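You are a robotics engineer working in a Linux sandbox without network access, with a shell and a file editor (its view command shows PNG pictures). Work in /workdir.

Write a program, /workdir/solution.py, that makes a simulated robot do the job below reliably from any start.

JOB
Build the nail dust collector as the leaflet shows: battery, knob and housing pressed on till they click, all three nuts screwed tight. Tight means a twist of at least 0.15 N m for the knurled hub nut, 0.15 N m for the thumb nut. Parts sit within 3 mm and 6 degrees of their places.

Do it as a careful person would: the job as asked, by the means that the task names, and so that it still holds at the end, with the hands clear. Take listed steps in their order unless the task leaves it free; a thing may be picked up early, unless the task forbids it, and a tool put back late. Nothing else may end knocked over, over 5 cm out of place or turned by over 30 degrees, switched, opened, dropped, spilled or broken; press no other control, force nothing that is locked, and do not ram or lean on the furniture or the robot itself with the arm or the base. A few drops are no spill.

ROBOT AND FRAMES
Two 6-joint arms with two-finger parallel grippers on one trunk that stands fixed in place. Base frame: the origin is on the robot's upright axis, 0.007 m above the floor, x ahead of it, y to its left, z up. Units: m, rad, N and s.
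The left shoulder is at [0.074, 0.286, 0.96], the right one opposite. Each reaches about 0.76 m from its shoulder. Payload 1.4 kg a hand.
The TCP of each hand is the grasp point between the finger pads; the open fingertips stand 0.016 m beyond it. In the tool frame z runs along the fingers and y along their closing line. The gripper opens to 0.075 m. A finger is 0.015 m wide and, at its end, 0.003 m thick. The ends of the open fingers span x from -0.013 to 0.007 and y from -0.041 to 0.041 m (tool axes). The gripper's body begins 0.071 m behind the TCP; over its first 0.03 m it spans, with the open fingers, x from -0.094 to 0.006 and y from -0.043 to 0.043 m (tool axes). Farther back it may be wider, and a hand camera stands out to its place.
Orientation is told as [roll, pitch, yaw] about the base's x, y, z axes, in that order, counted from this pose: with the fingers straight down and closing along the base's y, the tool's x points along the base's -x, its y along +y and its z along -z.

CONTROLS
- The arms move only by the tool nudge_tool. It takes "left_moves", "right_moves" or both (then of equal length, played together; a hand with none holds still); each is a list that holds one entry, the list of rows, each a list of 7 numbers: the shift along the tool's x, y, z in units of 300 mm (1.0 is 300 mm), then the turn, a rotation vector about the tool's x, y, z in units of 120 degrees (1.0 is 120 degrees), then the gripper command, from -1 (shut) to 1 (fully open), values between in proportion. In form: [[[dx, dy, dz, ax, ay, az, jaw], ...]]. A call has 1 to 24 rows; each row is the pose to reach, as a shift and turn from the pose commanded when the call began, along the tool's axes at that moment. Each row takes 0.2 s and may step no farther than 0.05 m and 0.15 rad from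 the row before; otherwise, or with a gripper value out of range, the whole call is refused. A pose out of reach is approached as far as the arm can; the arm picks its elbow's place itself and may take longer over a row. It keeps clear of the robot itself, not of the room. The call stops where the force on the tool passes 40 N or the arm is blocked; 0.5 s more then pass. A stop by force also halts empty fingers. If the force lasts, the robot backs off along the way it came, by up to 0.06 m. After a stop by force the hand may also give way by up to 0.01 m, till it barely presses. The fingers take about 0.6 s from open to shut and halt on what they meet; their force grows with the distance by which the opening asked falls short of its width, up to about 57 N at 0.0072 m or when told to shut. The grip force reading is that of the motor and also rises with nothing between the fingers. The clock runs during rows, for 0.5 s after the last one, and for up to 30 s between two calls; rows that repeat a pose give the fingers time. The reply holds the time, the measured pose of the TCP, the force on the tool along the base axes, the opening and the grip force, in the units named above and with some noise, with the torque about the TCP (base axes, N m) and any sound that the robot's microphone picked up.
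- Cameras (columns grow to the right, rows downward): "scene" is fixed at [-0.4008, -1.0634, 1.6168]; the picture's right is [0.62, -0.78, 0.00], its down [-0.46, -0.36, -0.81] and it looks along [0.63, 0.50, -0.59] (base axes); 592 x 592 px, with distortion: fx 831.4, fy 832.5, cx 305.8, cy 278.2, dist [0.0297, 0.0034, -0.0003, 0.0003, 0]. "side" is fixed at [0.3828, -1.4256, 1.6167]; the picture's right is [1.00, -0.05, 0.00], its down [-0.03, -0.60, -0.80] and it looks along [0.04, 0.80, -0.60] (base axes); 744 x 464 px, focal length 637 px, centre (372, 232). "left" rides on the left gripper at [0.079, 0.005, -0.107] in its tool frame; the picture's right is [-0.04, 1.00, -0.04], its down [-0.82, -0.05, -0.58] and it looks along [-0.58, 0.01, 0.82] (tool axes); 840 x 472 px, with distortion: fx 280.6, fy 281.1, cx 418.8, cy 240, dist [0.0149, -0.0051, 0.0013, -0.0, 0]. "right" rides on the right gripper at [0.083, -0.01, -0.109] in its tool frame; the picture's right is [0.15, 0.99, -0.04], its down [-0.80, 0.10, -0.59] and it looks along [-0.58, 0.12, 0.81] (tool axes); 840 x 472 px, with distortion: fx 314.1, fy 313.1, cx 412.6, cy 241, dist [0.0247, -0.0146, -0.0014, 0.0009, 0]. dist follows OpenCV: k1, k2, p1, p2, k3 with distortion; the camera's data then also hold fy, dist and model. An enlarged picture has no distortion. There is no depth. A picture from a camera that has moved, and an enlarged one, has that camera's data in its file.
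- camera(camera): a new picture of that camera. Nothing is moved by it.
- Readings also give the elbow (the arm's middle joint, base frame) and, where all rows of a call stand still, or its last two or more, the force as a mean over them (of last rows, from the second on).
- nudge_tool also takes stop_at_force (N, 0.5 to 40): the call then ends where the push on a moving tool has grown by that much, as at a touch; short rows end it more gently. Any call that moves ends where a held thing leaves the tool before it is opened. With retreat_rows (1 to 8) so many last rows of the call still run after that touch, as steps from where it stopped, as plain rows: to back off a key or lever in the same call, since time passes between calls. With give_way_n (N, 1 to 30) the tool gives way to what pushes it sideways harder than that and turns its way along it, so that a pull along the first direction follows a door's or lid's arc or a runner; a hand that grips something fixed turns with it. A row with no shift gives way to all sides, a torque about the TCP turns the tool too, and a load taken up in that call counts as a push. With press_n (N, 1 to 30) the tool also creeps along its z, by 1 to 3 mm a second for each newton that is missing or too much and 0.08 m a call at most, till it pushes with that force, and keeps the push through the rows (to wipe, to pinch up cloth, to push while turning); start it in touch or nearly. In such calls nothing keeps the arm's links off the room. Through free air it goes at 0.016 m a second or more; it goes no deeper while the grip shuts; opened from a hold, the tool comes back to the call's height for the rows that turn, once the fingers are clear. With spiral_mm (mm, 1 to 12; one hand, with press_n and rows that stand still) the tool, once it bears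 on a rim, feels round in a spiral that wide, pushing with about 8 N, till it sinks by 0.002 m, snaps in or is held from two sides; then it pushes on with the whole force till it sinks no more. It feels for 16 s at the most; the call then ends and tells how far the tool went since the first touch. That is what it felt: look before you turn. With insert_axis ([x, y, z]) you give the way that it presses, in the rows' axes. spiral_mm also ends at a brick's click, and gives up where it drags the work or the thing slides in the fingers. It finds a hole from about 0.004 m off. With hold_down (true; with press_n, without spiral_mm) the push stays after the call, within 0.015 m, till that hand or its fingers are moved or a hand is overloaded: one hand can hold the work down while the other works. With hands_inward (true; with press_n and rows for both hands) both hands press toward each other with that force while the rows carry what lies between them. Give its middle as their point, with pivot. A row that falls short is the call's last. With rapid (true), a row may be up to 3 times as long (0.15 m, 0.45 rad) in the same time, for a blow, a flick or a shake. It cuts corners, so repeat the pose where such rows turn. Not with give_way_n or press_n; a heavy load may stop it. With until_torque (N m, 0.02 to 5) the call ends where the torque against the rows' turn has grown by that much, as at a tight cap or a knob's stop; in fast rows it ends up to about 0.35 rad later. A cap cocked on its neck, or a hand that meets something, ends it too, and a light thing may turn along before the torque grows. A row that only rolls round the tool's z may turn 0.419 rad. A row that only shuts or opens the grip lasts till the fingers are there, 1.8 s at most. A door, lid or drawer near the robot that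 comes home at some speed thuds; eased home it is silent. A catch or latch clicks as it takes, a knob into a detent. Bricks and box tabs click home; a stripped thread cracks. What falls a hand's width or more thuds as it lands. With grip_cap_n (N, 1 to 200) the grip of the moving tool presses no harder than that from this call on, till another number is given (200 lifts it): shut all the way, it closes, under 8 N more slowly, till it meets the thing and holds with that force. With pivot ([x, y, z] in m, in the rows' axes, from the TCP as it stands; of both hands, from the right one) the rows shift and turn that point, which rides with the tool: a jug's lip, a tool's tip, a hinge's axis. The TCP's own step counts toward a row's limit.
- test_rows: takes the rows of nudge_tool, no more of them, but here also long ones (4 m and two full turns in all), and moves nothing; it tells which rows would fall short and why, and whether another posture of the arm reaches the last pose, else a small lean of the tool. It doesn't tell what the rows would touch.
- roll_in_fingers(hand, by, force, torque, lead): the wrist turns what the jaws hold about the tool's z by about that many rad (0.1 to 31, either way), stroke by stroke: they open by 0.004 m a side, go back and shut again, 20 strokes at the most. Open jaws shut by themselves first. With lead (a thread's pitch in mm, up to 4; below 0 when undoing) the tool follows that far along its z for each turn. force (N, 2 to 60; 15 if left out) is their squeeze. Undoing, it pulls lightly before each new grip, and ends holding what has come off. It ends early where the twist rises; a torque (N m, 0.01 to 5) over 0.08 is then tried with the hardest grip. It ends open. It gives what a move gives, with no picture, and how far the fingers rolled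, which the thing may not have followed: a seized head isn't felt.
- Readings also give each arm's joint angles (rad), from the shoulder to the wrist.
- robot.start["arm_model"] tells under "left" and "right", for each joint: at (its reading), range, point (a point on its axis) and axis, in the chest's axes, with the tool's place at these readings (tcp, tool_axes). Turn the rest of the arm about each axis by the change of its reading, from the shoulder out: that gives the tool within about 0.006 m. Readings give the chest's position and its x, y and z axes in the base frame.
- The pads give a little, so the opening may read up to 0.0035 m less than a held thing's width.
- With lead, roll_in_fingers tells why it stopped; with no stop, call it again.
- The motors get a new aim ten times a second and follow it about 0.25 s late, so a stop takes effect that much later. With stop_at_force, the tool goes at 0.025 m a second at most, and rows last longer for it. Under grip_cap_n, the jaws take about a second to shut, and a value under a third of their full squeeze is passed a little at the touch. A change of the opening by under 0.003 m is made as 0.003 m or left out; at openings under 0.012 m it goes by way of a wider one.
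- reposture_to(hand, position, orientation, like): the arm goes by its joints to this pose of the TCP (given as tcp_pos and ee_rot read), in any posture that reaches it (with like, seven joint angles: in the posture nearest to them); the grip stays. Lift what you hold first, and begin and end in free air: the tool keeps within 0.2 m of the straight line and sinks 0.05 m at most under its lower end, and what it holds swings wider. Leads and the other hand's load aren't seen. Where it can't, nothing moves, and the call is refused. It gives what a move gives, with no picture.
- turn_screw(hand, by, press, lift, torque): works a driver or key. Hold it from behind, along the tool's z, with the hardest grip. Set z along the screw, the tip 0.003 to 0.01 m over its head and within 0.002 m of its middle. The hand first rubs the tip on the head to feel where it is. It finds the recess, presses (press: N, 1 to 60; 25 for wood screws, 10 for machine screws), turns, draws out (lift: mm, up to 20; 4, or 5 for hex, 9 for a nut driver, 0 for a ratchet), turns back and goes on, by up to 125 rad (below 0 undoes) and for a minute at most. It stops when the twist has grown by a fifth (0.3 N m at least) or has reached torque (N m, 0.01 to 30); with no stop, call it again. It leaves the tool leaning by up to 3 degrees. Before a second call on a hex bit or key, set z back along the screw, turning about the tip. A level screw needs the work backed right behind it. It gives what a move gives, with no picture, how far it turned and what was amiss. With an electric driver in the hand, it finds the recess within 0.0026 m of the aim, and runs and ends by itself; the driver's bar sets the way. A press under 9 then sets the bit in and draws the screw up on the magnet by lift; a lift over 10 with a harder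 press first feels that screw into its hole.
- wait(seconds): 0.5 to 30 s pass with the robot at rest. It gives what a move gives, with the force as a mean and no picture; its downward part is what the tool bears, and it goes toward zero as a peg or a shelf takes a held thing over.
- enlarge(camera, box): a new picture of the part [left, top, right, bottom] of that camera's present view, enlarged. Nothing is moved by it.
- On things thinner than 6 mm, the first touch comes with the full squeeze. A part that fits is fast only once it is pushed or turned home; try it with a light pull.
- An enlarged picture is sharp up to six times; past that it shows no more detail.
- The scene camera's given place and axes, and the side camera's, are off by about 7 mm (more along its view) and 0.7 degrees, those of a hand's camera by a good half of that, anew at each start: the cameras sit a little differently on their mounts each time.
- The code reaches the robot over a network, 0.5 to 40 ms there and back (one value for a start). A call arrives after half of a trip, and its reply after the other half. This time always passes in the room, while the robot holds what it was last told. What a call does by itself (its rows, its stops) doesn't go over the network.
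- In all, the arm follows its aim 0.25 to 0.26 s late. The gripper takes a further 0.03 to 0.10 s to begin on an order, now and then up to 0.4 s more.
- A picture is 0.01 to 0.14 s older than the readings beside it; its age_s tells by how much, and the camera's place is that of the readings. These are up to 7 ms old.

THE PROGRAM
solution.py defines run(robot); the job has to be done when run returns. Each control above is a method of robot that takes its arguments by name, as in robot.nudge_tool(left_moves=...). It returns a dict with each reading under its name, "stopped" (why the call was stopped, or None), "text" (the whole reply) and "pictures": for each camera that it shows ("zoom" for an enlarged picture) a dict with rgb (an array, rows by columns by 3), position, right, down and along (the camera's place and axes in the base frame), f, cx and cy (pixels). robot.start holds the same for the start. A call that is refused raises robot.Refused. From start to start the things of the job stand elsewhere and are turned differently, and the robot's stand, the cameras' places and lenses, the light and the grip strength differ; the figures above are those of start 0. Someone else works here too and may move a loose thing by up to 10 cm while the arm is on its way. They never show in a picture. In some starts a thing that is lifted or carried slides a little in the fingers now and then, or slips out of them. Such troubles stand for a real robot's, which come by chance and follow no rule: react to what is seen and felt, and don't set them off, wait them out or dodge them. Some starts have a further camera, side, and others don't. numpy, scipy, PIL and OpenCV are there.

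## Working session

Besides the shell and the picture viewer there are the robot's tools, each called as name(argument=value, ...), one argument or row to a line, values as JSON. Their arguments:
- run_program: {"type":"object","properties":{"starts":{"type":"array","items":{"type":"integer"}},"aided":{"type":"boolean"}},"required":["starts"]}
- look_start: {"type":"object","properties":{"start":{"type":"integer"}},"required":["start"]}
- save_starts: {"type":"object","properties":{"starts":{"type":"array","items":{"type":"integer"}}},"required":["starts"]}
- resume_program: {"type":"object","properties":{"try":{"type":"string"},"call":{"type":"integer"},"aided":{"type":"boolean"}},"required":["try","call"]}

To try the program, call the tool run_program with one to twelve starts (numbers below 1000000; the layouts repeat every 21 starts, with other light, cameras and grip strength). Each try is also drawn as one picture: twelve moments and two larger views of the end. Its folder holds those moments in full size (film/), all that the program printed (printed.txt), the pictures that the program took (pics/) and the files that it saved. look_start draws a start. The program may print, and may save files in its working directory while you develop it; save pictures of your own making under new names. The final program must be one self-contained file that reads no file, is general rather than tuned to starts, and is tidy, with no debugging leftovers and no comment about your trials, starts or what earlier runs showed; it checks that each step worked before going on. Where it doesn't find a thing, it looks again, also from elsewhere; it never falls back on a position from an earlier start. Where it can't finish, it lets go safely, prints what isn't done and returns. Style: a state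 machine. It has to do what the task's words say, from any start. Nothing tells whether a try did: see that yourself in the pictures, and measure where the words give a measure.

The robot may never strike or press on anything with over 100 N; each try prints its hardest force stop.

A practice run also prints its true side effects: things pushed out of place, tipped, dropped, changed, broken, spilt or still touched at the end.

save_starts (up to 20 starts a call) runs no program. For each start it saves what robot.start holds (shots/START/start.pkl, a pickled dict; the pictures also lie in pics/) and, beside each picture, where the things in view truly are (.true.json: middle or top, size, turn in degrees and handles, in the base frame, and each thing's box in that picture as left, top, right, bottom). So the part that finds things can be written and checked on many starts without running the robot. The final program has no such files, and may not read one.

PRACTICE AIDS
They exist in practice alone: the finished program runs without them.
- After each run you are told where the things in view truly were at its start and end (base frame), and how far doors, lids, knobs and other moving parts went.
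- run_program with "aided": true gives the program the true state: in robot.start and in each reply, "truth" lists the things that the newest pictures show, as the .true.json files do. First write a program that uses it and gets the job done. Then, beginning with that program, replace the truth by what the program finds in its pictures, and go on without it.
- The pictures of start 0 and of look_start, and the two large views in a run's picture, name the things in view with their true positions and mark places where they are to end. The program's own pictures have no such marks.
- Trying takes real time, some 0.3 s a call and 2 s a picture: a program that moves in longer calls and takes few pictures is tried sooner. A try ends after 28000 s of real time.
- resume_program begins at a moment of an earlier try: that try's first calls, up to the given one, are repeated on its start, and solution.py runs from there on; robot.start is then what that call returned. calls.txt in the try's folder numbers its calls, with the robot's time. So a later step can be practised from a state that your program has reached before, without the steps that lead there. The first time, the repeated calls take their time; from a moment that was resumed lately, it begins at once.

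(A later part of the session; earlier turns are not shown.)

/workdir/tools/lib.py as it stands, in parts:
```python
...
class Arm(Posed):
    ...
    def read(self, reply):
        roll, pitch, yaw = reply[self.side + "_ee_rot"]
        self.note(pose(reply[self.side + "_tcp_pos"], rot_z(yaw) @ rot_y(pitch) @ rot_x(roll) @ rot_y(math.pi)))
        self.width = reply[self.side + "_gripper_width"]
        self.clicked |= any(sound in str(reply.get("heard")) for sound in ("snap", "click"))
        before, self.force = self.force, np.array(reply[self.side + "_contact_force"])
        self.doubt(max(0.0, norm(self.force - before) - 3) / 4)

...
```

```bash
cd /workdir && ./lg 021_165 110 222 'STATE|CALL|SETB|fit|held|battery' | cut -c1-140 | tail -75
```

```text
136 p68  STATE set_down battery 
137 p69  held battery ok 0.65/0.68 err [9.7 1.2 -1.6] tilt 89/88 
147 p70  exam right battery ok 0.82 sh 0.98 [489.2 -342.5 757.2] err [10.2 1.6 -0.5] tilt 91/90 
147 p70  STATE choose battery scale 0.959 cpu 27 real 255 
147 p70  STATE approach battery battery right cost 9.3 [489.1 -408.5] r 0.43 tilt 36 w 44 
150 p71  exam right battery ok 0.87 sh 0.98 [490.3 -344.4 757.6] err [7.8 2. -1.4] tilt 87/90 
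152 p72  sight r battery ok 0.79 sh 0.97 su 1 [0.6 0.1 0.3 6.6 -5.2 4.5] err [7.4 1.8 -2.1] tilt 87/90 
152 p72  STATE grasp battery 
154 p73  sight r battery ok 0.77 sh 0.96 su 13 [1.7 -1.1 -1.6 2. -14.7 4.8] err [7. 0.4 -2.] tilt 88/90 
158 p74  sight r battery ok 0.76 sh 0.91 su 2 [-1.1 0.2 -0.4 -3.9 -45.6 2.9] err [6.6 0.3 -2.5] tilt 90/90 
158 p74  STATE carry battery battery right cost 7.6 [489.1 -408.5] r 0.43 tilt 32 w 44 
160 p74  STATE set_down battery 
161 p75  held battery ok 0.78/0.76 err [9.5 -1. -0.4] tilt 10/10 
172 p76  sight r battery ok 0.74 sh 0.91 su 6 [-2. 0.9 0.6 -8.9 128. -4.] err [9.3 0.1 0.] tilt 1/0 
172 p76  STATE choose battery scale 0.960 cpu 30 real 302 
172 p76  STATE approach battery battery right cost 1.0 seat r 0.44 tilt 14 w 33 
174 p77  exam right battery ok 0.93 sh 0.96 [488.6 -408.4 762.2] err [8.8 1.4 -1.9] tilt 0/0 
176 p78  sight r battery ok 0.89 sh 0.75 su 1 [0.8 -1.4 0.4 2.4 4.9 5.] err [8.3 0.3 -2.3] tilt 0/0 
176 p78  STATE grasp battery 
178 p79  sight r battery ok 0.85 sh 0.78 su 2 [0.4 0.8 0.2 5. 0.9 0.5] err [8.3 0.9 -2.5] tilt 0/0 
182 p80  sight r battery ok 0.88 sh 0.65 su 1 [-0.2 -0.2 -0.2 13. -1.4 5.8] err [8.8 1.6 -2.5] tilt 1/0 
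182 p80  STATE carry battery battery right cost 0.9 seat r 0.44 tilt 13 w 32 
183 p80  STATE insert battery 
184 p81  held battery ok 0.86/0.88 err [7.9 1.5 -2.7] tilt 1/0 
184 p81  fit [0.8 -0. 32.9 4.7 -0.6 0.4] lag [1. 0.7 0.] F [-2.1 -0.8 -0.7] 
186 p82  sight r battery ok 0.82 sh 0.76 su 14 [4.6 -0.8 -4.2 -3.7 54.4 -10.7] err [3.5 0.3 0.2] tilt 4/0 
186 p82  held battery ok 0.68/0.82 err [3.5 0.3 0.2] tilt 4/0 
186 p82  fit [-5.8 -1.4 19.8 1.5 54.7 11.1] lag [1.8 0.5 -0.3] F [1. -0.6 0.1] 
188 p83  sight r battery ok 0.79 sh 0.75 su 8 [-4.3 0.5 3.6 -0.9 -54.9 12.2] err [7.7 1.8 -2.2] tilt 3/3 
188 p83  held battery ok 0.45/0.79 err [7.7 1.8 -2.2] tilt 3/3 
188 p83  fit [4.8 -1.1 20.5 1.2 -53.2 -13.8] lag [2.2 1.1 1.6] F [3.5 0.9 -1.] 
190 p84  sight r battery ok 0.69 sh 0.76 su 12 [4. -1. -3.4 11.8 50.4 -12.2] err [4.5 0.3 -0.5] tilt 3/0 
190 p84  held battery ok 0.59/0.69 err [4.5 0.3 -0.5] tilt 3/0 
190 p84  fit [-3.5 -1. 20.2 -16.3 43.4 4.] lag [1.5 1.3 0.1] F [-1.6 -1.3 -1.3] 
192 p85  held battery ok 0.66/0.69 err [4.1 0.7 -0.9] tilt 1/2 
192 p85  fit [-2.5 -0.5 15.9 -7.3 11.6 2.5] lag [3.3 0.9 0.8] F [1.5 1.9 0.2] 
194 p86  held battery ok 0.66/0.69 err [4. 0.5 -0.8] tilt 1/2 
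194 p86  fit [-2.6 -0.7 15.9 -5.5 8.9 1.9] lag [4.7 2. 1.] F [1.3 0.3 1.1] 
196 p87  held battery ok 0.65/0.69 err [3.9 0.8 -0.6] tilt 1/2 
196 p87  fit [-1.7 -0.2 16.2 -1.8 4.7 1.1] lag [5.8 2.3 1.4] F [-3.1 -0.5 -0.3] 
198 p88  held battery ok 0.66/0.69 err [4.5 -0. -0.4] tilt 0/3 
198 p88  fit [3.3 -0.1 16.4 -2.9 -9.9 1.] lag [2.5 2. 1.5] F [1.6 0. -0.4] 
199 p88  SETBACK insert the battery could not be lined up 
199 p88  STATE recover battery 
202 p88  STATE choose battery scale 0.961 cpu 32 real 353 
202 p88  STATE carry battery battery right cost 2.2 seat r 0.50 tilt 17 w 32 
203 p88  STATE insert battery 
204 p89  sight r battery ok 0.72 sh 0.74 su 9 [-4. 0.8 3.4 -6.5 -51.3 11.1] err [7.8 1.4 -2.8] tilt 3/3 
204 p89  held battery ok 0.61/0.72 err [7.8 1.4 -2.8] tilt 3/3 
204 p89  fit [4.7 0.4 32.1 10.3 -55.3 -11.6] lag [1.2 -0.5 -2.4] F [0.6 1.6 -0.2] 
206 p90  sight r battery ok 0.84 sh 0.76 su 16 [4.7 -1.3 -3.9 14.5 60.5 -0.] err [3.6 0.3 0.1] tilt 4/0 
206 p90  held battery ok 0.55/0.84 err [3.6 0.3 0.1] tilt 4/0 
206 p90  fit [-4.8 -1.2 18.1 -18.2 56.8 -5.9] lag [0.8 -0.4 -1.8] F [-3.5 -1.2 -0.9] 
208 p91  sight r battery ok 0.80 sh 0.82 su 3 [-1.2 -0.3 0.8 8. -17.5 11.7] err [4.8 -0.1 -0.7] tilt 1/2 
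208 p91  held battery ok 0.57/0.80 err [4.8 -0.1 -0.7] tilt 1/2 
208 p91  fit [-2.7 -1.4 15.2 -9.4 1.3 -10.1] lag [3.7 1. -1.] F [0.9 0.7 -0.2] 
210 p92  sight r battery ok 0.71 sh 0.85 su 11 [3.6 -1. -3.3 8.3 41.7 -3.8] err [1.4 -1.9 1.2] tilt 3/3 
210 p92  held battery ok 0.51/0.71 err [1.4 -1.9 1.2] tilt 3/3 
210 p92  fit [-3.8 -1.3 19.1 -15.5 37.2 0.4] lag [3.6 0.9 -1.3] F [-3.3 -1.1 -0.4] 
212 p93  sight r battery ok 0.65 sh 0.77 su 21 [4.6 -1. -4.7 -7.3 49.1 -8.6] err [-3.7 -3.5 3.8] tilt 4/4 
212 p93  held battery ok 0.50/0.65 err [-3.7 -3.5 3.8] tilt 4/4 
212 p93  fit [-7.1 -3.8 20.8 -6.4 55.1 14.8] lag [5. 2.2 -2.1] F [-3.1 -0.3 2.8] 
214 p94  sight r battery ok 0.68 sh 0.84 su 17 [-5. 1.2 4.6 -17.8 -58.2 14.2] err [0.6 -1.7 1.1] tilt 3/7 
214 p94  held battery ok 0.41/0.68 err [0.6 -1.7 1.1] tilt 3/7 
214 p94  fit [6.4 -1.6 19.1 20.8 -54.8 -7.7] lag [4.8 3.6 0.8] F [2.6 -0.6 -0.3] 
216 p95  sight r battery ok 0.75 sh 0.81 su 41 [-6.3 1.9 5.7 -12.9 -74.7 6.8] err [7. 0.7 -1.8] tilt 5/5 
216 p95  held battery ok 0.53/0.75 err [7. 0.7 -1.8] tilt 5/5 
216 p95  fit [13.8 8. 23.2 37.2 -89.9 -4.8] lag [-0.3 -0.3 -1.5] F [-2.4 -1.3 -0.9] 
218 p96  sight r battery ok 0.62 sh 0.80 su 8 [-0.7 0.7 1.1 -2.5 -1.9 -7.5] err [7.8 1. -2.4] tilt 1/0 
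218 p96  held battery ok 0.39/0.62 err [7.8 1. -2.4] tilt 1/0 
218 p96  fit [-0.2 4. 22.4 12. -3.1 4.] lag [0.6 -0.9 -1.1] F [-2.4 -1.3 -0.8] 
219 p96  SETBACK insert the battery could not be lined up 
219 p96  STATE recover battery 
222 p96  STATE choose battery scale 0.960 cpu 34 real 388 
222 p96  STATE carry battery battery right cost 5.0 [520. -330.] r 0.50 tilt 13 w 32 
```

```bash
cd /workdir && python tools/show.py 021_start165 3 660 81 82 83 81r 82r 83r; cat src/30_vision.py
```

```text
# ---------------------------------------------------------------- pictures and edge fitting

def ramp(x, low, high):
    return np.clip((x - low) / (high - low), 0, 1)


def likeness(rgb, material):
    """How well colours suit a material (0 to 1), and a value that falls where the material ends."""
    r, g, b = np.moveaxis(np.log(rgb + 12), -1, 0)
    light = (r + g + b) / 3
    tint = np.maximum(np.abs(r - g), np.abs(b - g) * 0.8)
    if material == BLUE:
        value = b - (r + g) / 2
        return ramp(value, 0.3, 0.55) * ramp(b - g, 0.15, 0.3), value
    if material == PINK:
        return ramp(r - g, 0.1, 0.22) * ramp(b - g + 0.25 * (r - g), -0.05, 0.05), r - g + 0.5 * (b - g)
    if material == GREEN:
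        return ramp(g - r, 0.14, 0.3) * ramp(g - b, -0.14, -0.03), g - r + 0.3 * (g - b)
    if material == BRASS:
        return ramp(r - b, 0.3, 0.6), r - b
    if material == BLACK:
        return ramp(-light, -4.75, -4.25) * ramp(-tint, -0.4, -0.25), -light
    if material == SLATE:
        return ramp(-tint, -0.35, -0.2) * ramp(b - r, -0.35, -0.15), b - r - light
    if material == GREY:
        return ramp(-tint, -0.3, -0.17) * ramp(light, 3.9, 4.4) * ramp(b - r, -0.35, -0.2), None
    if material == WHITE:
        return ramp(-tint, -0.3, -0.17) * ramp(light, 4.0, 4.6), light
    if material == PAPER:
        return ramp(-tint, -0.22, -0.12) * ramp(light, 4.5, 4.9), None
    return np.ones_like(light), (-light if material == HOLE else None)


def contrast(inside, outside):
    step = inside - outside
    grey = step.mean(-1, keepdims=True)
    return np.sqrt(grey[..., 0] ** 2 + np.sum((step - grey) ** 2, -1))


def edge_response(inside, outside, material, step):
    """How much two colours look like the inside and the outside of an edge of that material (0 to 1)."""
    strength = (step / (3.0 + 0.02 * (inside + outside).mean(-1))) ** 2
    suits, value = likeness(inside, material)
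    response = strength / (strength + 2) * (0.25 + 0.75 * suits)
    if value is not None:
        response *= 0.15 + 0.85 * ramp(value - likeness(outside, material)[1], -0.02, 0.04)
    return response


class View:
    """An undistorted picture."""

    def __init__(self, picture):
        self.rgb = picture["rgb"].astype(np.float32)
        self.f = picture["f"]
        self.centre = np.array([picture["cx"], picture["cy"]]) - 0.5
        self.size = np.array(self.rgb.shape[1::-1])
        self.blurred = {}

    def project(self, points):
        return points[..., :2] / np.maximum(points[..., 2:], 1e-3) * self.f + self.centre

    def ray(self, uv):
        return np.append((np.asarray(uv) - self.centre) / self.f, 1.0)

    def contains(self, uv, border=3):
        return np.all((uv > border) & (uv < self.size - 1 - border), -1)

    def colours(self, uv, blur):
        blur = round(blur, 1)
        if blur not in self.blurred:
            self.blurred[blur] = cv2.GaussianBlur(self.rgb, (0, 0), blur)
        return cv2.remap(self.blurred[blur], uv.astype(np.float32), None, cv2.INTER_LINEAR,
                         borderMode=cv2.BORDER_REPLICATE)


class Outline:
    """The edge points of a shape that a view shows. T and the others' poses are in the camera's frame."""

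    def __init__(self, view, shape, scale, T, others=(), most=400, clip=True):
        eye = inv(T)[:3, 3] / scale
        points, across, material, shown = shape.outline(eye)
        self.share = 1 / max(shown.sum(), 1)
        seen = apply(T, points * scale)
        shown &= seen[:, 2] > 0.03
        if clip:
            shown &= view.contains(view.project(seen))
        index = np.flatnonzero(shown)[:3 * most]
        self.share *= shown.sum() / max(len(index), 1)
        points, across, material = points[index], across[index], material[index]
        reach = np.linalg.norm(points - eye, axis=1)
        hidden, behind = np.zeros(len(index), bool), None
        for side in (-0.3 * MM, 0.5 * MM):
            probe = points + across * side
            hits, materials = [shape.hits(eye, probe)], [shape.materials]
            solid = np.flatnonzero(shape.owner[index] >= 0)
            hits[0][shape.owner[index][solid], solid] = np.inf
            probe = apply(T, probe * scale)
            for other, other_scale, other_T in others:
                middle = apply(other_T, other.middle * other_scale)
                if len(index) and np.linalg.norm(np.cross(unit(probe), middle), axis=1).min() < other.extent * other_scale:
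                    back = inv(other_T)
                    hits.append(other.hits(back[:3, 3] / other_scale, apply(back, probe) / other_scale))
                    materials.append(other.materials)
            hits = np.vstack(hits)
            nearest = (hits.min(0) - 1) * reach
            hidden |= nearest < np.where(shape.owner[index] < 0, -3 * MM, -1.2 * MM)
            behind = np.where(np.isfinite(nearest), np.concatenate(materials)[hits.argmin(0)], -1)
        material = np.where(behind == material, CREASE, material)
        self.share *= np.sum(~hidden)
        keep = np.flatnonzero(~hidden & (shape.creases | (material != CREASE)))[:most]
        self.index, self.points, self.material = index[keep], points[keep] * scale, material[keep]
        self.weight = np.where(self.material == CREASE, 0.4, np.where(self.material == STEEL, 0.6, 1.0))
        self.uv = view.project(apply(T, self.points))
        along = view.project(apply(T, self.points + shape.tangent[self.index] * 1e-4)) - self.uv
        out = view.project(apply(T, self.points + across[keep] * 1e-4)) - self.uv
        normal = unit(along[:, ::-1] * (1, -1))
        self.normal = normal * np.sign(np.sum(normal * out, 1) + 1e-12)[:, None]


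def edge_candidates(view, outline, step, count, depth):
    """Along each point's normal, the four best edges: their distances in pixels and their responses."""
    n = outline.normal
    uv = outline.uv[:, None] + n[:, None] * (np.arange(-count - depth, count + depth + 1) * step)[None, :, None]
    sideways = (n[:, ::-1] * (1, -1))[:, None] * step * 1.7
    colours = sum(view.colours(uv + sideways * k, 0.8 * step) for k in (-1, 0, 1)) / 3
    slope = contrast(colours[:, :-2], colours[:, 2:])[:, depth - 2:depth + 2 * count + 1]
    before, here, after = slope[:, :-2], slope[:, 1:-1], slope[:, 2:]
    response = np.zeros_like(here)
    for material in np.unique(outline.material):
        rows = outline.material == material
        response[rows] = edge_response(colours[rows, :-2 * depth], colours[rows, 2 * depth:], material, 1.5 * here[rows])
    response *= (here >= before) & (here > after)
    place = np.arange(-count, count + 1) + np.clip((after - before) / (4 * here - 2 * (before + after) + 1e-6), -1, 1)
    best = np.argsort(-response, 1)[:, :4]
    return np.take_along_axis(place, best, 1) * step, np.take_along_axis(response, best, 1)


def edge_jacobian(view, outline, T):
    """How the points move along their normals as T is nudged."""
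    arm = outline.points @ T[:3, :3].T
    p = arm + T[:3, 3]
    n = outline.normal
    g = np.column_stack([n, -np.sum(n * p[:, :2], 1) / p[:, 2]]) * (view.f / p[:, 2:])
    return np.hstack([g, np.cross(arm, g)]), np.sum((view.project(p) - outline.uv) * n, 1)


class Fit:
    """A shape's pose in the camera's frame, drawn to the picture's edges from a start within reach pixels."""

    def __init__(self, view, shape, scale, start, expected, covariance, others=(), reach=12.0):
        self.T, self.score, self.share, self.count = start, 0.0, 0.0, 0
        firmness = np.linalg.inv(covariance)
        reaches = [reach / 2.5 ** k for k in range(4) if reach / 2.5 ** k > 5.5] + [5.0, 4.0]
        for reach in reaches:
            outline = Outline(view, shape, scale, self.T, others, 500 if reach < 4.5 else 250)
            if len(outline.uv) < 20:
                return
            step = max(1.0, round(reach / 10))
            depth = min(4, max(2, round(1.2 * MM * view.f / norm(self.T[:3, 3]) / step)))
            places, responses = edge_candidates(view, outline, step, int(reach / step) + 1, depth)
            for sigma in np.geomspace(reach / 2.5, reach / 5, 5):
                J, moved = edge_jacobian(view, outline, self.T)
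                misses = places - moved[:, None]
                odds = responses ** 2 * np.exp(-0.5 * (misses / sigma) ** 2)
                total = odds.sum(1)
                miss = np.sum(odds * misses, 1) / (total + 1e-9)
                weight = outline.weight * total / (total + 0.1) / sigma ** 2 * min(1.0, 80 / len(miss))
                self.information, pull = J.T @ (J * weight[:, None]), J.T @ (weight * miss)
                change = np.linalg.solve(self.information + firmness, pull + firmness @ gap(expected, self.T))
                self.T, self.pull = nudged(self.T, change), pull - self.information @ change
        slack = max(1.2, 0.25 * MM * view.f / norm(self.T[:3, 3]))
        self.matched = np.max(responses * np.exp(-0.5 * (misses / slack) ** 2), 1)
        self.score = float(np.average(self.matched, weights=outline.weight))
        self.outline, self.share, self.count = outline, outline.share, len(miss)


def search(view, shape, scale, poses, radius, others=(), best=3, cells=70):
    """Slides the outline of each pose over the picture by up to radius (m). Gives the best (score, pose, reach)."""
    outlines = [(T, Outline(view, shape, scale, T, others, 110, clip=False)) for T in poses]
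    outlines = [(T, o) for T, o in outlines if len(o.uv) > 15]
    if not outlines:
        return []
    middle = apply(poses[0], shape.middle * scale)
    per_metre = view.f / max(middle[2], 0.05)
    step = max(1.0, min(2 * shape.extent / 24, max(2 * shape.extent / cells, 0.8 * MM)) * per_metre)
    span = int(radius * per_metre / step) + 1
    every = np.vstack([o.uv for _, o in outlines]).clip(-0.5 * view.size, 1.5 * view.size)
    origin = every.min(0) - (span + 1) * step
    width, height = ((every.max(0) - origin) / step).astype(int) + span + 3
    grid = origin + np.stack(np.meshgrid(np.arange(width), np.arange(height)), -1) * step
    inside = view.contains(grid, 0)
    maps = {}

    def response_map(material, direction):
        if (material, direction) not in maps:
            n = rot_z(direction * math.pi / 8)[:2, 0] * step
            a, b, c, d = (view.colours(grid + k, 0.6 * step) for k in (-1.2 * n, 1.2 * n, n[::-1] * (1, -1), n[::-1] * (-1, 1)))
            across, along = contrast(a, b), contrast(c, d)
            response = edge_response(a, b, material, across) * across ** 2 / (across ** 2 + 5 * along ** 2 + 20)
            maps[material, direction] = np.where(inside, response, np.float32(0.2))
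        return maps[material, direction]

    found = []
    for T, outline in outlines:
        cell = np.rint((outline.uv.clip(-0.5 * view.size, 1.5 * view.size) - origin) / step).astype(int) - span
        directions = np.rint(np.arctan2(outline.normal[:, 1], outline.normal[:, 0]) * 8 / math.pi).astype(int) % 16
        total = np.zeros((2 * span + 1, 2 * span + 1), np.float32)
        for (u, v), direction, material, weight in zip(cell.tolist(), directions.tolist(), outline.material.tolist(),
                                                       (outline.weight / outline.weight.sum()).tolist()):
            total += weight * response_map(material, direction)[v:v + 2 * span + 1, u:u + 2 * span + 1]
        peaks = np.argwhere(total == cv2.dilate(total, np.ones((5, 5), np.uint8)))
        centre = apply(T, shape.middle * scale)
        for v, u in peaks[np.argsort(-total[peaks[:, 0], peaks[:, 1]])[:best]]:
            to = view.ray(view.project(centre) + (np.array([u, v]) - span) * step) * centre[2]
            found.append((float(total[v, u]), shifted(T, to - centre), 3.0 * step + 3))
    distinct = []
    for item in sorted(found, key=lambda item: -item[0]):
        gaps = (gap(item[1], other[1]) for other in distinct)
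        if len(distinct) < best and all(norm(d[:3]) * per_metre > 3 * step or norm(d[3:]) > 15 * DEG for d in gaps):
            distinct.append(item)
    return distinct
```

View /tmp/m.png

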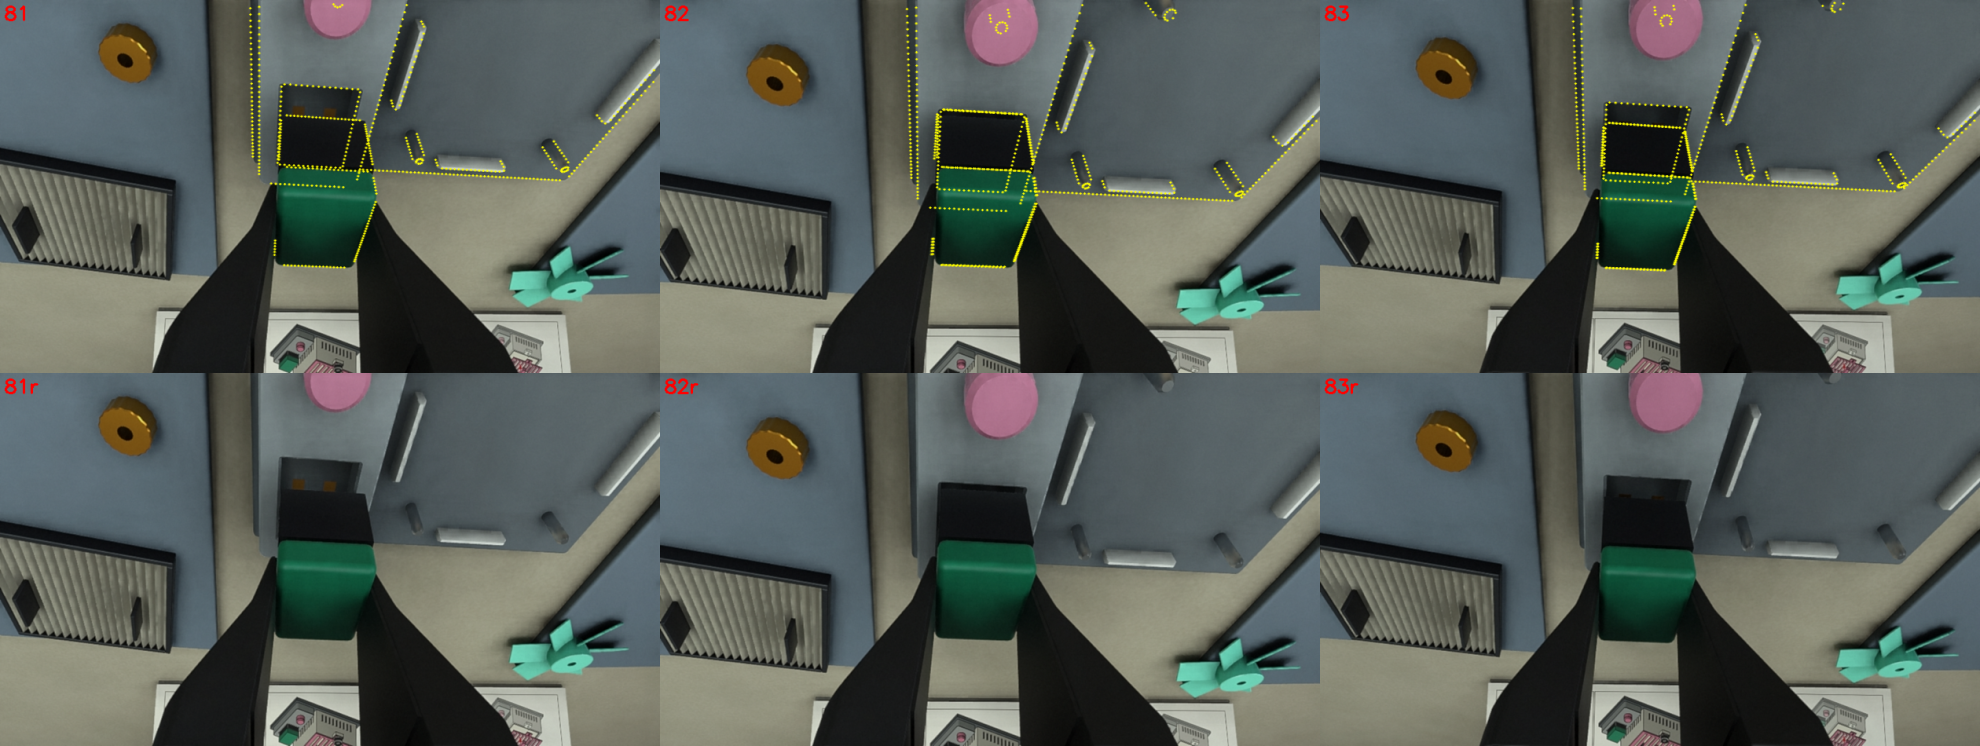

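```bash
cd /workdir && cat > /tmp/sl.py <<'E'
import glob,re,collections,sys
import numpy as np
N=collections.Counter()
for f in sorted(glob.glob('/workdir/runs/0[12][0-9]_start*/my.txt')):
    if f<'/workdir/runs/019' : continue
    L=open(f).read().split('\n'); st=None; F=None; prev=None; ch=None; pe=None
    for i,l in enumerate(L):
        if 'STATE' in l: st=l.split('STATE ')[1].split()[0]
        if ' mv ' in l: F=l.split('F [')[1].split(']')[0].split(',')[2]
        if ' held ' in l and 'CALL' not in l:
            name=l.split('held ')[1].split(' ok')[0].split(' NO')[0]; N[name]+=1
            p=L[i-1]
            if 'sight' in p and name in p and (' ok ' in p or ' NO ' in l) and name!='damper' and '165' not in f:
                q=re.sub(r'\s+',' ',p.split(name)[1]); print(f[14:26],p.split(']')[0][1:].rsplit(' ',1)[0],st,name,'F',F,l.split(name)[1].split('/')[0],'prev',prev,q.split(' err')[0],'tilt',q.split('tilt')[1])
            prev=l.split('/')[1].split()[0]
print(N)
E
python /tmp/sl.py | cut -c1-170
```

```text
019_start101 71 p51 insert housing F  6.0  ok 0.60 prev 0.75  ok 0.76 sh 0.63 su 1 [-0. 0.5 -0.8 -8.3 1.2 2.7] tilt  0/0
019_start101 105 p63 insert housing F  4.6  ok 0.67 prev 0.78  ok 0.84 sh 0.68 su 1 [-0.1 0.4 -0.7 -7. -1.2 1.6] tilt  1/0
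019_start101 140 p76 insert housing F  7.3  ok 0.58 prev 0.81  ok 0.83 sh 0.69 su 3 [ 0.1 0.8 -1.3 -12.9 -1.1 -0.8] tilt  1/1
019_start101 177 p92 press grille F  16.0  ok 0.74 prev 0.86  ok 0.85 sh 0.71 su 0 [ 0.1 -0.1 -0.2 2.4 8.5 -0.5] tilt  1/0
019_start101 230 p113 insert filter F  3.9  ok 0.67 prev 0.83  ok 0.78 sh 0.52 su 1 [ 0.5 0. -0.4 -4.8 7.7 2.7] tilt  1/0
019_start101 63 p44 insert housing F  5.1  ok 0.67 prev 0.74  ok 0.77 sh 0.65 su 0 [ 0.3 0.2 -0.2 -3.1 7.8 1. ] tilt  0/1
019_start101 135 p72 insert filter F  -0.4  ok 0.64 prev 0.84  ok 0.81 sh 0.44 su 1 [ 1.2 -0.1 -1.6 -2.1 9.2 -0.9] tilt  1/0
019_start128 256 p130 insert impeller F  5.4  ok 0.60 prev 0.67  ok 0.74 sh 0.64 su 1 [ 0.2 -0.1 -0.2 2.1 13.7 -9.1] tilt  1/1Traceback (most recent call last):
  File "/tmp/sl.py", line 15, in <module>
    prev=l.split('/')[1].split()[0]
         ~~~~~~~~~~~~^^^
IndexError: list index out of range
```

```bash
cd /workdir && sed -i "s/if ' held ' in l and 'CALL' not in l:/if ']     held ' in l:/" /tmp/sl.py && python /tmp/sl.py | cut -c1-150 | tail -n +9
```

```text
019_start130 250 p131 insert impeller F  0.7  ok 0.61 prev 0.69  ok 0.74 sh 0.60 su 1 [ 0.6 -0.1 -0.6 -0.8 16.7 -9. ] tilt  1/1
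020_start127 853 p329 insert housing F  8.7  ok 0.61 prev 0.72  ok 0.78 sh 0.63 su 2 [ -0.3 0.8 -1. -12.4 -4.5 1.6] tilt  0/0
020_start127 950 p364 insert filter F  10.3  ok 0.64 prev 0.77  ok 0.78 sh 0.56 su 1 [ 0.1 0.2 0.2 -3.2 1.6 4.9] tilt  1/1
020_start127 958 p368 insert filter F  2.3  ok 0.63 prev 0.78  ok 0.76 sh 0.58 su 0 [-0.1 -0.1 -0.3 4.1 -0.1 -3.9] tilt  1/1
020_start127 962 p370 insert filter F  5.5  ok 0.54 prev 0.76  ok 0.82 sh 0.55 su 2 [-0.2 -0.2 -0.5 9.3 0.4 -6.2] tilt  1/2
020_start127 964 p371 insert filter F  7.4  ok 0.49 prev 0.82  ok 0.82 sh 0.54 su 3 [-0.2 -0.3 -0.6 13.2 1.4 -7.3] tilt  2/2
020_start127 966 p372 insert filter F  2.3  ok 0.54 prev 0.82  ok 0.82 sh 0.56 su 1 [ 0.1 0.1 0.6 -5.4 -1.3 4.9] tilt  2/1
020_start127 972 p375 insert filter F  2.1  ok 0.62 prev 0.82  ok 0.75 sh 0.60 su 1 [-0. 0.1 0.3 -5. -1.7 3.3] tilt  1/1
020_start127 980 p379 insert filter F  -0.9  ok 0.66 prev 0.75  ok 0.80 sh 0.59 su 1 [ 0.1 0.1 0.2 -8.5 -0.1 1.9] tilt  1/1
020_start127 990 p384 insert filter F  5.5  ok 0.61 prev 0.80  ok 0.74 sh 0.59 su 1 [ 0.1 0.1 0.2 -4. -0.7 4.4] tilt  1/1
020_start127 1064 p419 insert filter F  -0.1  ok 0.55 prev 0.74  ok 0.72 sh 0.53 su 6 [ 0.3 0.7 -1.2 0.3 -5. 4.5] tilt  1/0
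020_start140 166 p81 insert battery F  -0.6  ok 0.33 prev 0.86  ok 0.78 sh 0.56 su 4 [ -0.5 -0.1 4.1 4.2 -44.4 -1.5] tilt  3/2
020_start144 208 p64 set_down battery F  0.6  ok 0.49 prev 0.65  ok 0.66 sh 0.59 su 2 [ -1.4 -0.5 0.9 2.5 -54.7 -1.7] tilt  7/7
020_start144 235 p65 set_down battery F  0.0  ok 0.50 prev 0.66  ok 0.61 sh 0.60 su 2 [ 1.4 0.4 -1.3 2.8 42. 7.2] tilt  90/86
021_start149 521 p210 insert housing F  0.6  ok 0.67 prev 0.77  ok 0.77 sh 0.65 su 0 [-0.1 0.2 -0.6 -3.9 -1.3 1.3] tilt  0/0
021_start149 525 p212 insert housing F  6.4  ok 0.65 prev 0.77  ok 0.78 sh 0.65 su 1 [ 0.1 0.4 -0.6 -6.8 -0.2 0.2] tilt  1/1
021_start149 610 p246 insert filter F  0.0  ok 0.75 prev 0.85  ok 0.85 sh 0.55 su 2 [ 0.2 -0.5 -0.6 4.9 7.7 -1.3] tilt  2/0
021_start149 612 p247 insert filter F  1.8  ok 0.50 prev 0.85  ok 0.71 sh 0.55 su 4 [ 0.3 -0.3 -1. -8.3 3.9 -0.8] tilt  1/0
021_start154 679 p257 insert housing F  6.8  ok 0.69 prev 0.81  ok 0.84 sh 0.71 su 1 [ 0.2 0.4 -0.7 -6.3 -2.9 -3.5] tilt  1/1
021_start154 751 p284 insert filter F  1.3  ok 0.61 prev 0.85  ok 0.75 sh 0.57 su 2 [ 0.9 0. -2.3 -8.8 5.3 0.1] tilt  1/0
021_start155 574 p216 insert housing F  -1.7  ok 0.65 prev 0.79  ok 0.76 sh 0.73 su 0 [-0.1 0.3 -0.5 -4.8 -0.8 1.5] tilt  0/1
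021_start155 580 p219 insert housing F  6.6  ok 0.68 prev 0.76  ok 0.81 sh 0.71 su 1 [-0.1 0.5 -0.5 -7.5 -1.5 0.2] tilt  1/1
021_start155 617 p235 press grille F  19.8  ok 0.73 prev 0.87  ok 0.84 sh 0.69 su 0 [ 0.1 -0. -0.4 -0.2 10. -0.4] tilt  0/0
021_start158 473 p207 insert impeller F  -0.8  ok 0.58 prev 0.66  ok 0.73 sh 0.60 su 2 [ -0.2 -0.1 0.1 5. -2.3 -10.3] tilt  1/1
021_start158 641 p249 insert housing F  1.5  ok 0.67 prev 0.77  ok 0.79 sh 0.65 su 0 [ 0.2 0.2 -0.5 -4.6 1.8 0.1] tilt  0/0
021_start161 563 p237 insert impeller F  -0.3  ok 0.57 prev 0.64  ok 0.72 sh 0.62 su 1 [ 0.7 0.1 -1. 2.5 -2.5 8.4] tilt  1/0
021_start161 816 p308 insert housing F  0.4  ok 0.60 prev 0.76  ok 0.74 sh 0.65 su 2 [ 0. 0.7 -1.1 -11.9 -0.8 1.1] tilt  0/0
021_start161 873 p330 press grille F  11.8  ok 0.69 prev 0.84  ok 0.79 sh 0.61 su 0 [ 0.1 -0. -0.2 1.2 10.8 0.1] tilt  1/0
021_start161 928 p347 insert filter F  0.5  ok 0.52 prev 0.78  ok 0.73 sh 0.60 su 1 [ 0.2 -0.2 -0.8 -4.8 3.8 -0.3] tilt  1/1
021_start161 930 p348 insert filter F  4.6  ok 0.54 prev 0.73  ok 0.73 sh 0.59 su 1 [ 0.1 -0.1 -0.5 -7. 2.2 1.6] tilt  2/1
021_start161 932 p349 insert filter F  7.1  ok 0.43 prev 0.73  ok 0.72 sh 0.59 su 2 [ 0.1 -0.1 -0.8 -7. 3. 3.5] tilt  2/2
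021_start161 934 p350 insert filter F  -1.0  ok 0.32 prev 0.72  ok 0.85 sh 0.60 su 3 [ 0. 0.2 1.5 8.6 -4.4 -0.8] tilt  1/1
021_start161 936 p351 insert filter F  0.3  ok 0.61 prev 0.85  ok 0.76 sh 0.61 su 1 [-0.2 0.1 0.3 4.5 -1.2 -2.5] tilt  0/1
021_start161 964 p365 insert filter F  1.2  ok 0.49 prev 0.76  ok 0.73 sh 0.54 su 5 [ 0.7 -0.6 -1.9 1.9 7.6 -1.9] tilt  1/0
021_start162 98 p58 set_down battery F  -1.6  ok 0.12 prev 0.88  ok 0.86 sh 0.90 su 3 [ 0.7 0.3 0.9 -6.7 -19.2 12.6] tilt  10/11
021_start164 91 p56 set_down battery F  0.1  ok 0.64 prev 0.89  ok 0.75 sh 0.95 su 22 [ 5.3 0.2 -3.4 28.1 146.9 44.7] tilt  9/2
021_start164 97 p57 set_down battery F  -0.7  ok 0.22 prev 0.75  ok 0.78 sh 0.92 su 11 [ -5. -0.4 3.1 -4.5 -139.3 -23.6] tilt  80/82
021_start164 150 p73 insert battery F  0.1  ok 0.76 prev 0.85  ok 0.86 sh 0.88 su 1 [ 1.3 0.1 -1. -4.1 16.3 -3.1] tilt  1/0
021_start164 730 p273 insert housing F  7.7  ok 0.68 prev 0.83  ok 0.85 sh 0.67 su 1 [ 0. 0.4 -0.9 -8. -1.4 0.5] tilt  1/1
021_start164 765 p288 press grille F  12.8  ok 0.73 prev 0.83  ok 0.85 sh 0.52 su 0 [ 0.4 -0. -0.4 -0.2 9.7 -1.2] tilt  0/0
021_start164 767 p289 press grille F  12.3  ok 0.71 prev 0.85  ok 0.82 sh 0.50 su 0 [ 0.1 -0. -0.2 0.2 10.5 -0.1] tilt  0/0
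021_start164 866 p334 insert filter F  5.4  ok 0.47 prev 0.88  ok 0.87 sh 0.58 su 3 [ -0. 0.3 -0.9 -14.8 -1. 3.1] tilt  1/2
021_start164 870 p336 insert filter F  9.6  ok 0.55 prev 0.87  ok 0.88 sh 0.59 su 3 [ -0.1 0.2 -0.4 -13.1 1.4 3.2] tilt  2/2
021_start164 872 p337 insert filter F  3.2  ok 0.43 prev 0.88  ok 0.81 sh 0.64 su 3 [ 0. -0.3 1.1 12.9 1.2 -4.1] tilt  1/0
021_start164 874 p338 insert filter F  0.9  ok 0.61 prev 0.81  ok 0.85 sh 0.63 su 2 [ 0.2 -0.4 -0.2 11.2 3.2 -2.5] tilt  2/1
021_start164 911 p355 insert filter F  0.2  ok 0.60 prev 0.85  ok 0.73 sh 0.56 su 3 [ 0.7 -0. -1.4 -9.7 5.7 -2.6] tilt  2/0
021_start167 813 p315 insert housing F  2.1  ok 0.68 prev 0.79  ok 0.83 sh 0.69 su 1 [ 0.2 0.4 -0.6 -5.9 -0.8 -2.4] tilt  0/0
021_start167 815 p316 insert housing F  4.3  ok 0.68 prev 0.83  ok 0.83 sh 0.70 su 1 [-0. 0.4 -0.5 -7.1 -0.2 0.1] tilt  1/0
021_start167 817 p317 insert housing F  7.0  ok 0.65 prev 0.83  ok 0.82 sh 0.69 su 1 [-0. 0.5 -0.6 -7.3 -0.7 0.7] tilt  1/0
021_start167 885 p343 insert filter F  2.6  ok 0.74 prev 0.85  ok 0.90 sh 0.63 su 0 [ 0.1 0. -0.7 -3.4 0.4 1.3] tilt  1/1
021_start167 887 p344 insert filter F  5.1  ok 0.74 prev 0.90  ok 0.85 sh 0.59 su 0 [ 0.1 -0.1 -0.5 -3.2 2.1 1.9] tilt  1/2
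021_start167 891 p346 insert filter F  7.1  ok 0.64 prev 0.85  ok 0.85 sh 0.58 su 1 [ 0. 0.1 -0.7 -7.2 -1.1 1.4] tilt  1/2
021_start167 893 p347 insert filter F  -0.4  ok 0.47 prev 0.85  ok 0.81 sh 0.62 su 1 [-0. -0.1 1.5 7.2 -1.1 -3.3] tilt  1/0
021_start167 923 p362 insert filter F  0.7  ok 0.59 prev 0.81  ok 0.75 sh 0.56 su 3 [ 0.5 -0.5 -1.3 -0.3 9.9 -2.9] tilt  2/0
Counter({'damper': 925, 'impeller': 266, 'battery': 236, 'filter': 227, 'grille': 204, 'thumb nut': 197, 'knob': 174, 'housing': 133, 'motor': 96, 'hu
```

```bash
cd /workdir && ./lg 021_162 200 246 | cut -c1-150 | grep -v ' mv ' | tail -32; ./lg 021_162 214 223 mv; python tools/show.py 021_start162 4 500 105 106 107 108 105r 106r 107r 108r
```

```text
213 p103  exam left damper ok 0.93 sh 1.00 [295. 252.3 736.7] err [3.7 -6.2 -2.5] tilt 1/0 
215 p104  sight l damper ok 0.92 sh 1.00 su 0 [-0.8 0.2 0.2 3. 3.8 11.7] err [4.5 -6. -2.5] tilt 1/0 
215 p104  STATE grasp damper 
216 p104  CALL nudge_tool | None {'left hand out of reach approached as far as the arm can': "row 2 (row 2: the arm would meet the robot's body; short
217 p105  sight l damper ok 0.92 sh 1.00 su 3 [0.2 -1.4 0.2 11.4 6.8 39.2] err [4.5 -6.7 -2.8] tilt 1/0 
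218 p105  CALL nudge_tool | None {'left hand out of reach approached as far as the arm can': "row 1 (row 1: the arm would meet the robot's body; short
221 p106  sight l damper NO 0.01 sh 1.00 su 0 [0. 0. 0. 0. 0. 0.] err [4.3 -4.2 27.1] tilt 1/0 
222 p107  sight l damper NO 0.18 sh 1.00 su 33 [0. 0. 0. 0. 0. 0.] err [4.3 -4.2 27.1] tilt 1/0 
222 p107  held damper NO 0.01/0.92 err [4.3 -4.2 27.1] tilt 1/0 
223 p108  sight l damper ok 0.95 sh 1.00 su 29 [15.3 -1.2 8.4 11.8 3.4 -2.6] err [-8.4 -5.2 15.1] tilt 0/0 
223 p108  held damper ok 0.00/0.95 err [-8.4 -5.2 15.1] tilt 0/0 
223 p108  SETBACK grasp the damper is not where it was expected 
223 p108  STATE recover damper 
225 p109  sight l damper ok 0.92 sh 1.00 su 8 [-1.8 -0.2 4.8 -0.2 -15.2 -1.4] err [-5.5 -5.4 10.9] tilt 1/0 
225 p109  held damper ok 0.09/0.92 err [-5.5 -5.4 10.9] tilt 1/0 
228 p109  STATE search damper 
233 p114  exam left damper ok 0.94 sh 1.00 [295. 253.4 740.7] err [3.3 -5.4 -2.3] tilt 0/0 
233 p114  STATE choose damper scale 0.970 cpu 33 real 376 
233 p114  STATE approach damper damper left cost 2.7 seat r 0.24 tilt 14 w 14 
235 p115  exam left damper ok 0.93 sh 1.00 [296.3 253.6 737.7] err [3.6 -6.1 -2.6] tilt 1/0 
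237 p116  sight l damper ok 0.93 sh 1.00 su 0 [-0.3 -1. 0.1 1.3 2.4 6.3] err [3.9 -7.1 -2.7] tilt 1/0 
237 p116  STATE grasp damper 
238 p116  CALL nudge_tool | None {'left hand out of reach approached as far as the arm can': "row 2 (row 2: the arm would meet the robot's body; short
239 p117  sight l damper ok 0.91 sh 1.00 su 2 [-0.4 -0.2 0.2 7.9 6.3 34.3] err [4.2 -7.2 -2.8] tilt 0/0 
240 p117  CALL nudge_tool | None {'left hand out of reach approached as far as the arm can': "row 1 (row 1: the arm would meet the robot's body; short
243 p118  sight l damper NO 0.02 sh 0.99 su 1 [0. 0. 0. 0. 0. 0.] err [4.7 -7.5 26.3] tilt 1/0 
244 p119  sight l damper NO 0.21 sh 1.00 su 36 [0. 0. 0. 0. 0. 0.] err [4.7 -7.5 26.3] tilt 1/0 
244 p119  held damper NO 0.00/0.91 err [4.7 -7.5 26.3] tilt 1/0 
245 p120  sight l damper ok 0.95 sh 1.00 su 24 [14.7 0.9 10.6 -8.4 -7.8 2.] err [-6.9 -6.6 12.4] tilt 1/0 
245 p120  held damper ok 0.00/0.95 err [-6.9 -6.6 12.4] tilt 1/0 
245 p120  SETBACK grasp the damper is not where it was expected 
245 p120  STATE recover damper 
214 p103  mv l 10 F [0.0 -0.1 0.6] w 29.7 0.1 z 0.7812 
216 p104  mv l 5 F [1.1 0.6 -0.2] w 29.7 0.1 z 0.7688 
218 p105  mv l 4 F [1.2 0.4 -0.2] w 29.7 0.0 z 0.7686 
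219 p105  mv l 12 F [-1.4 0.2 0.7] w 11.8 0.0 z 0.7688 
220 p105  mv l 3 F [0.4 -0.3 -1.2] w 11.8 0.0 z 0.7987 
```

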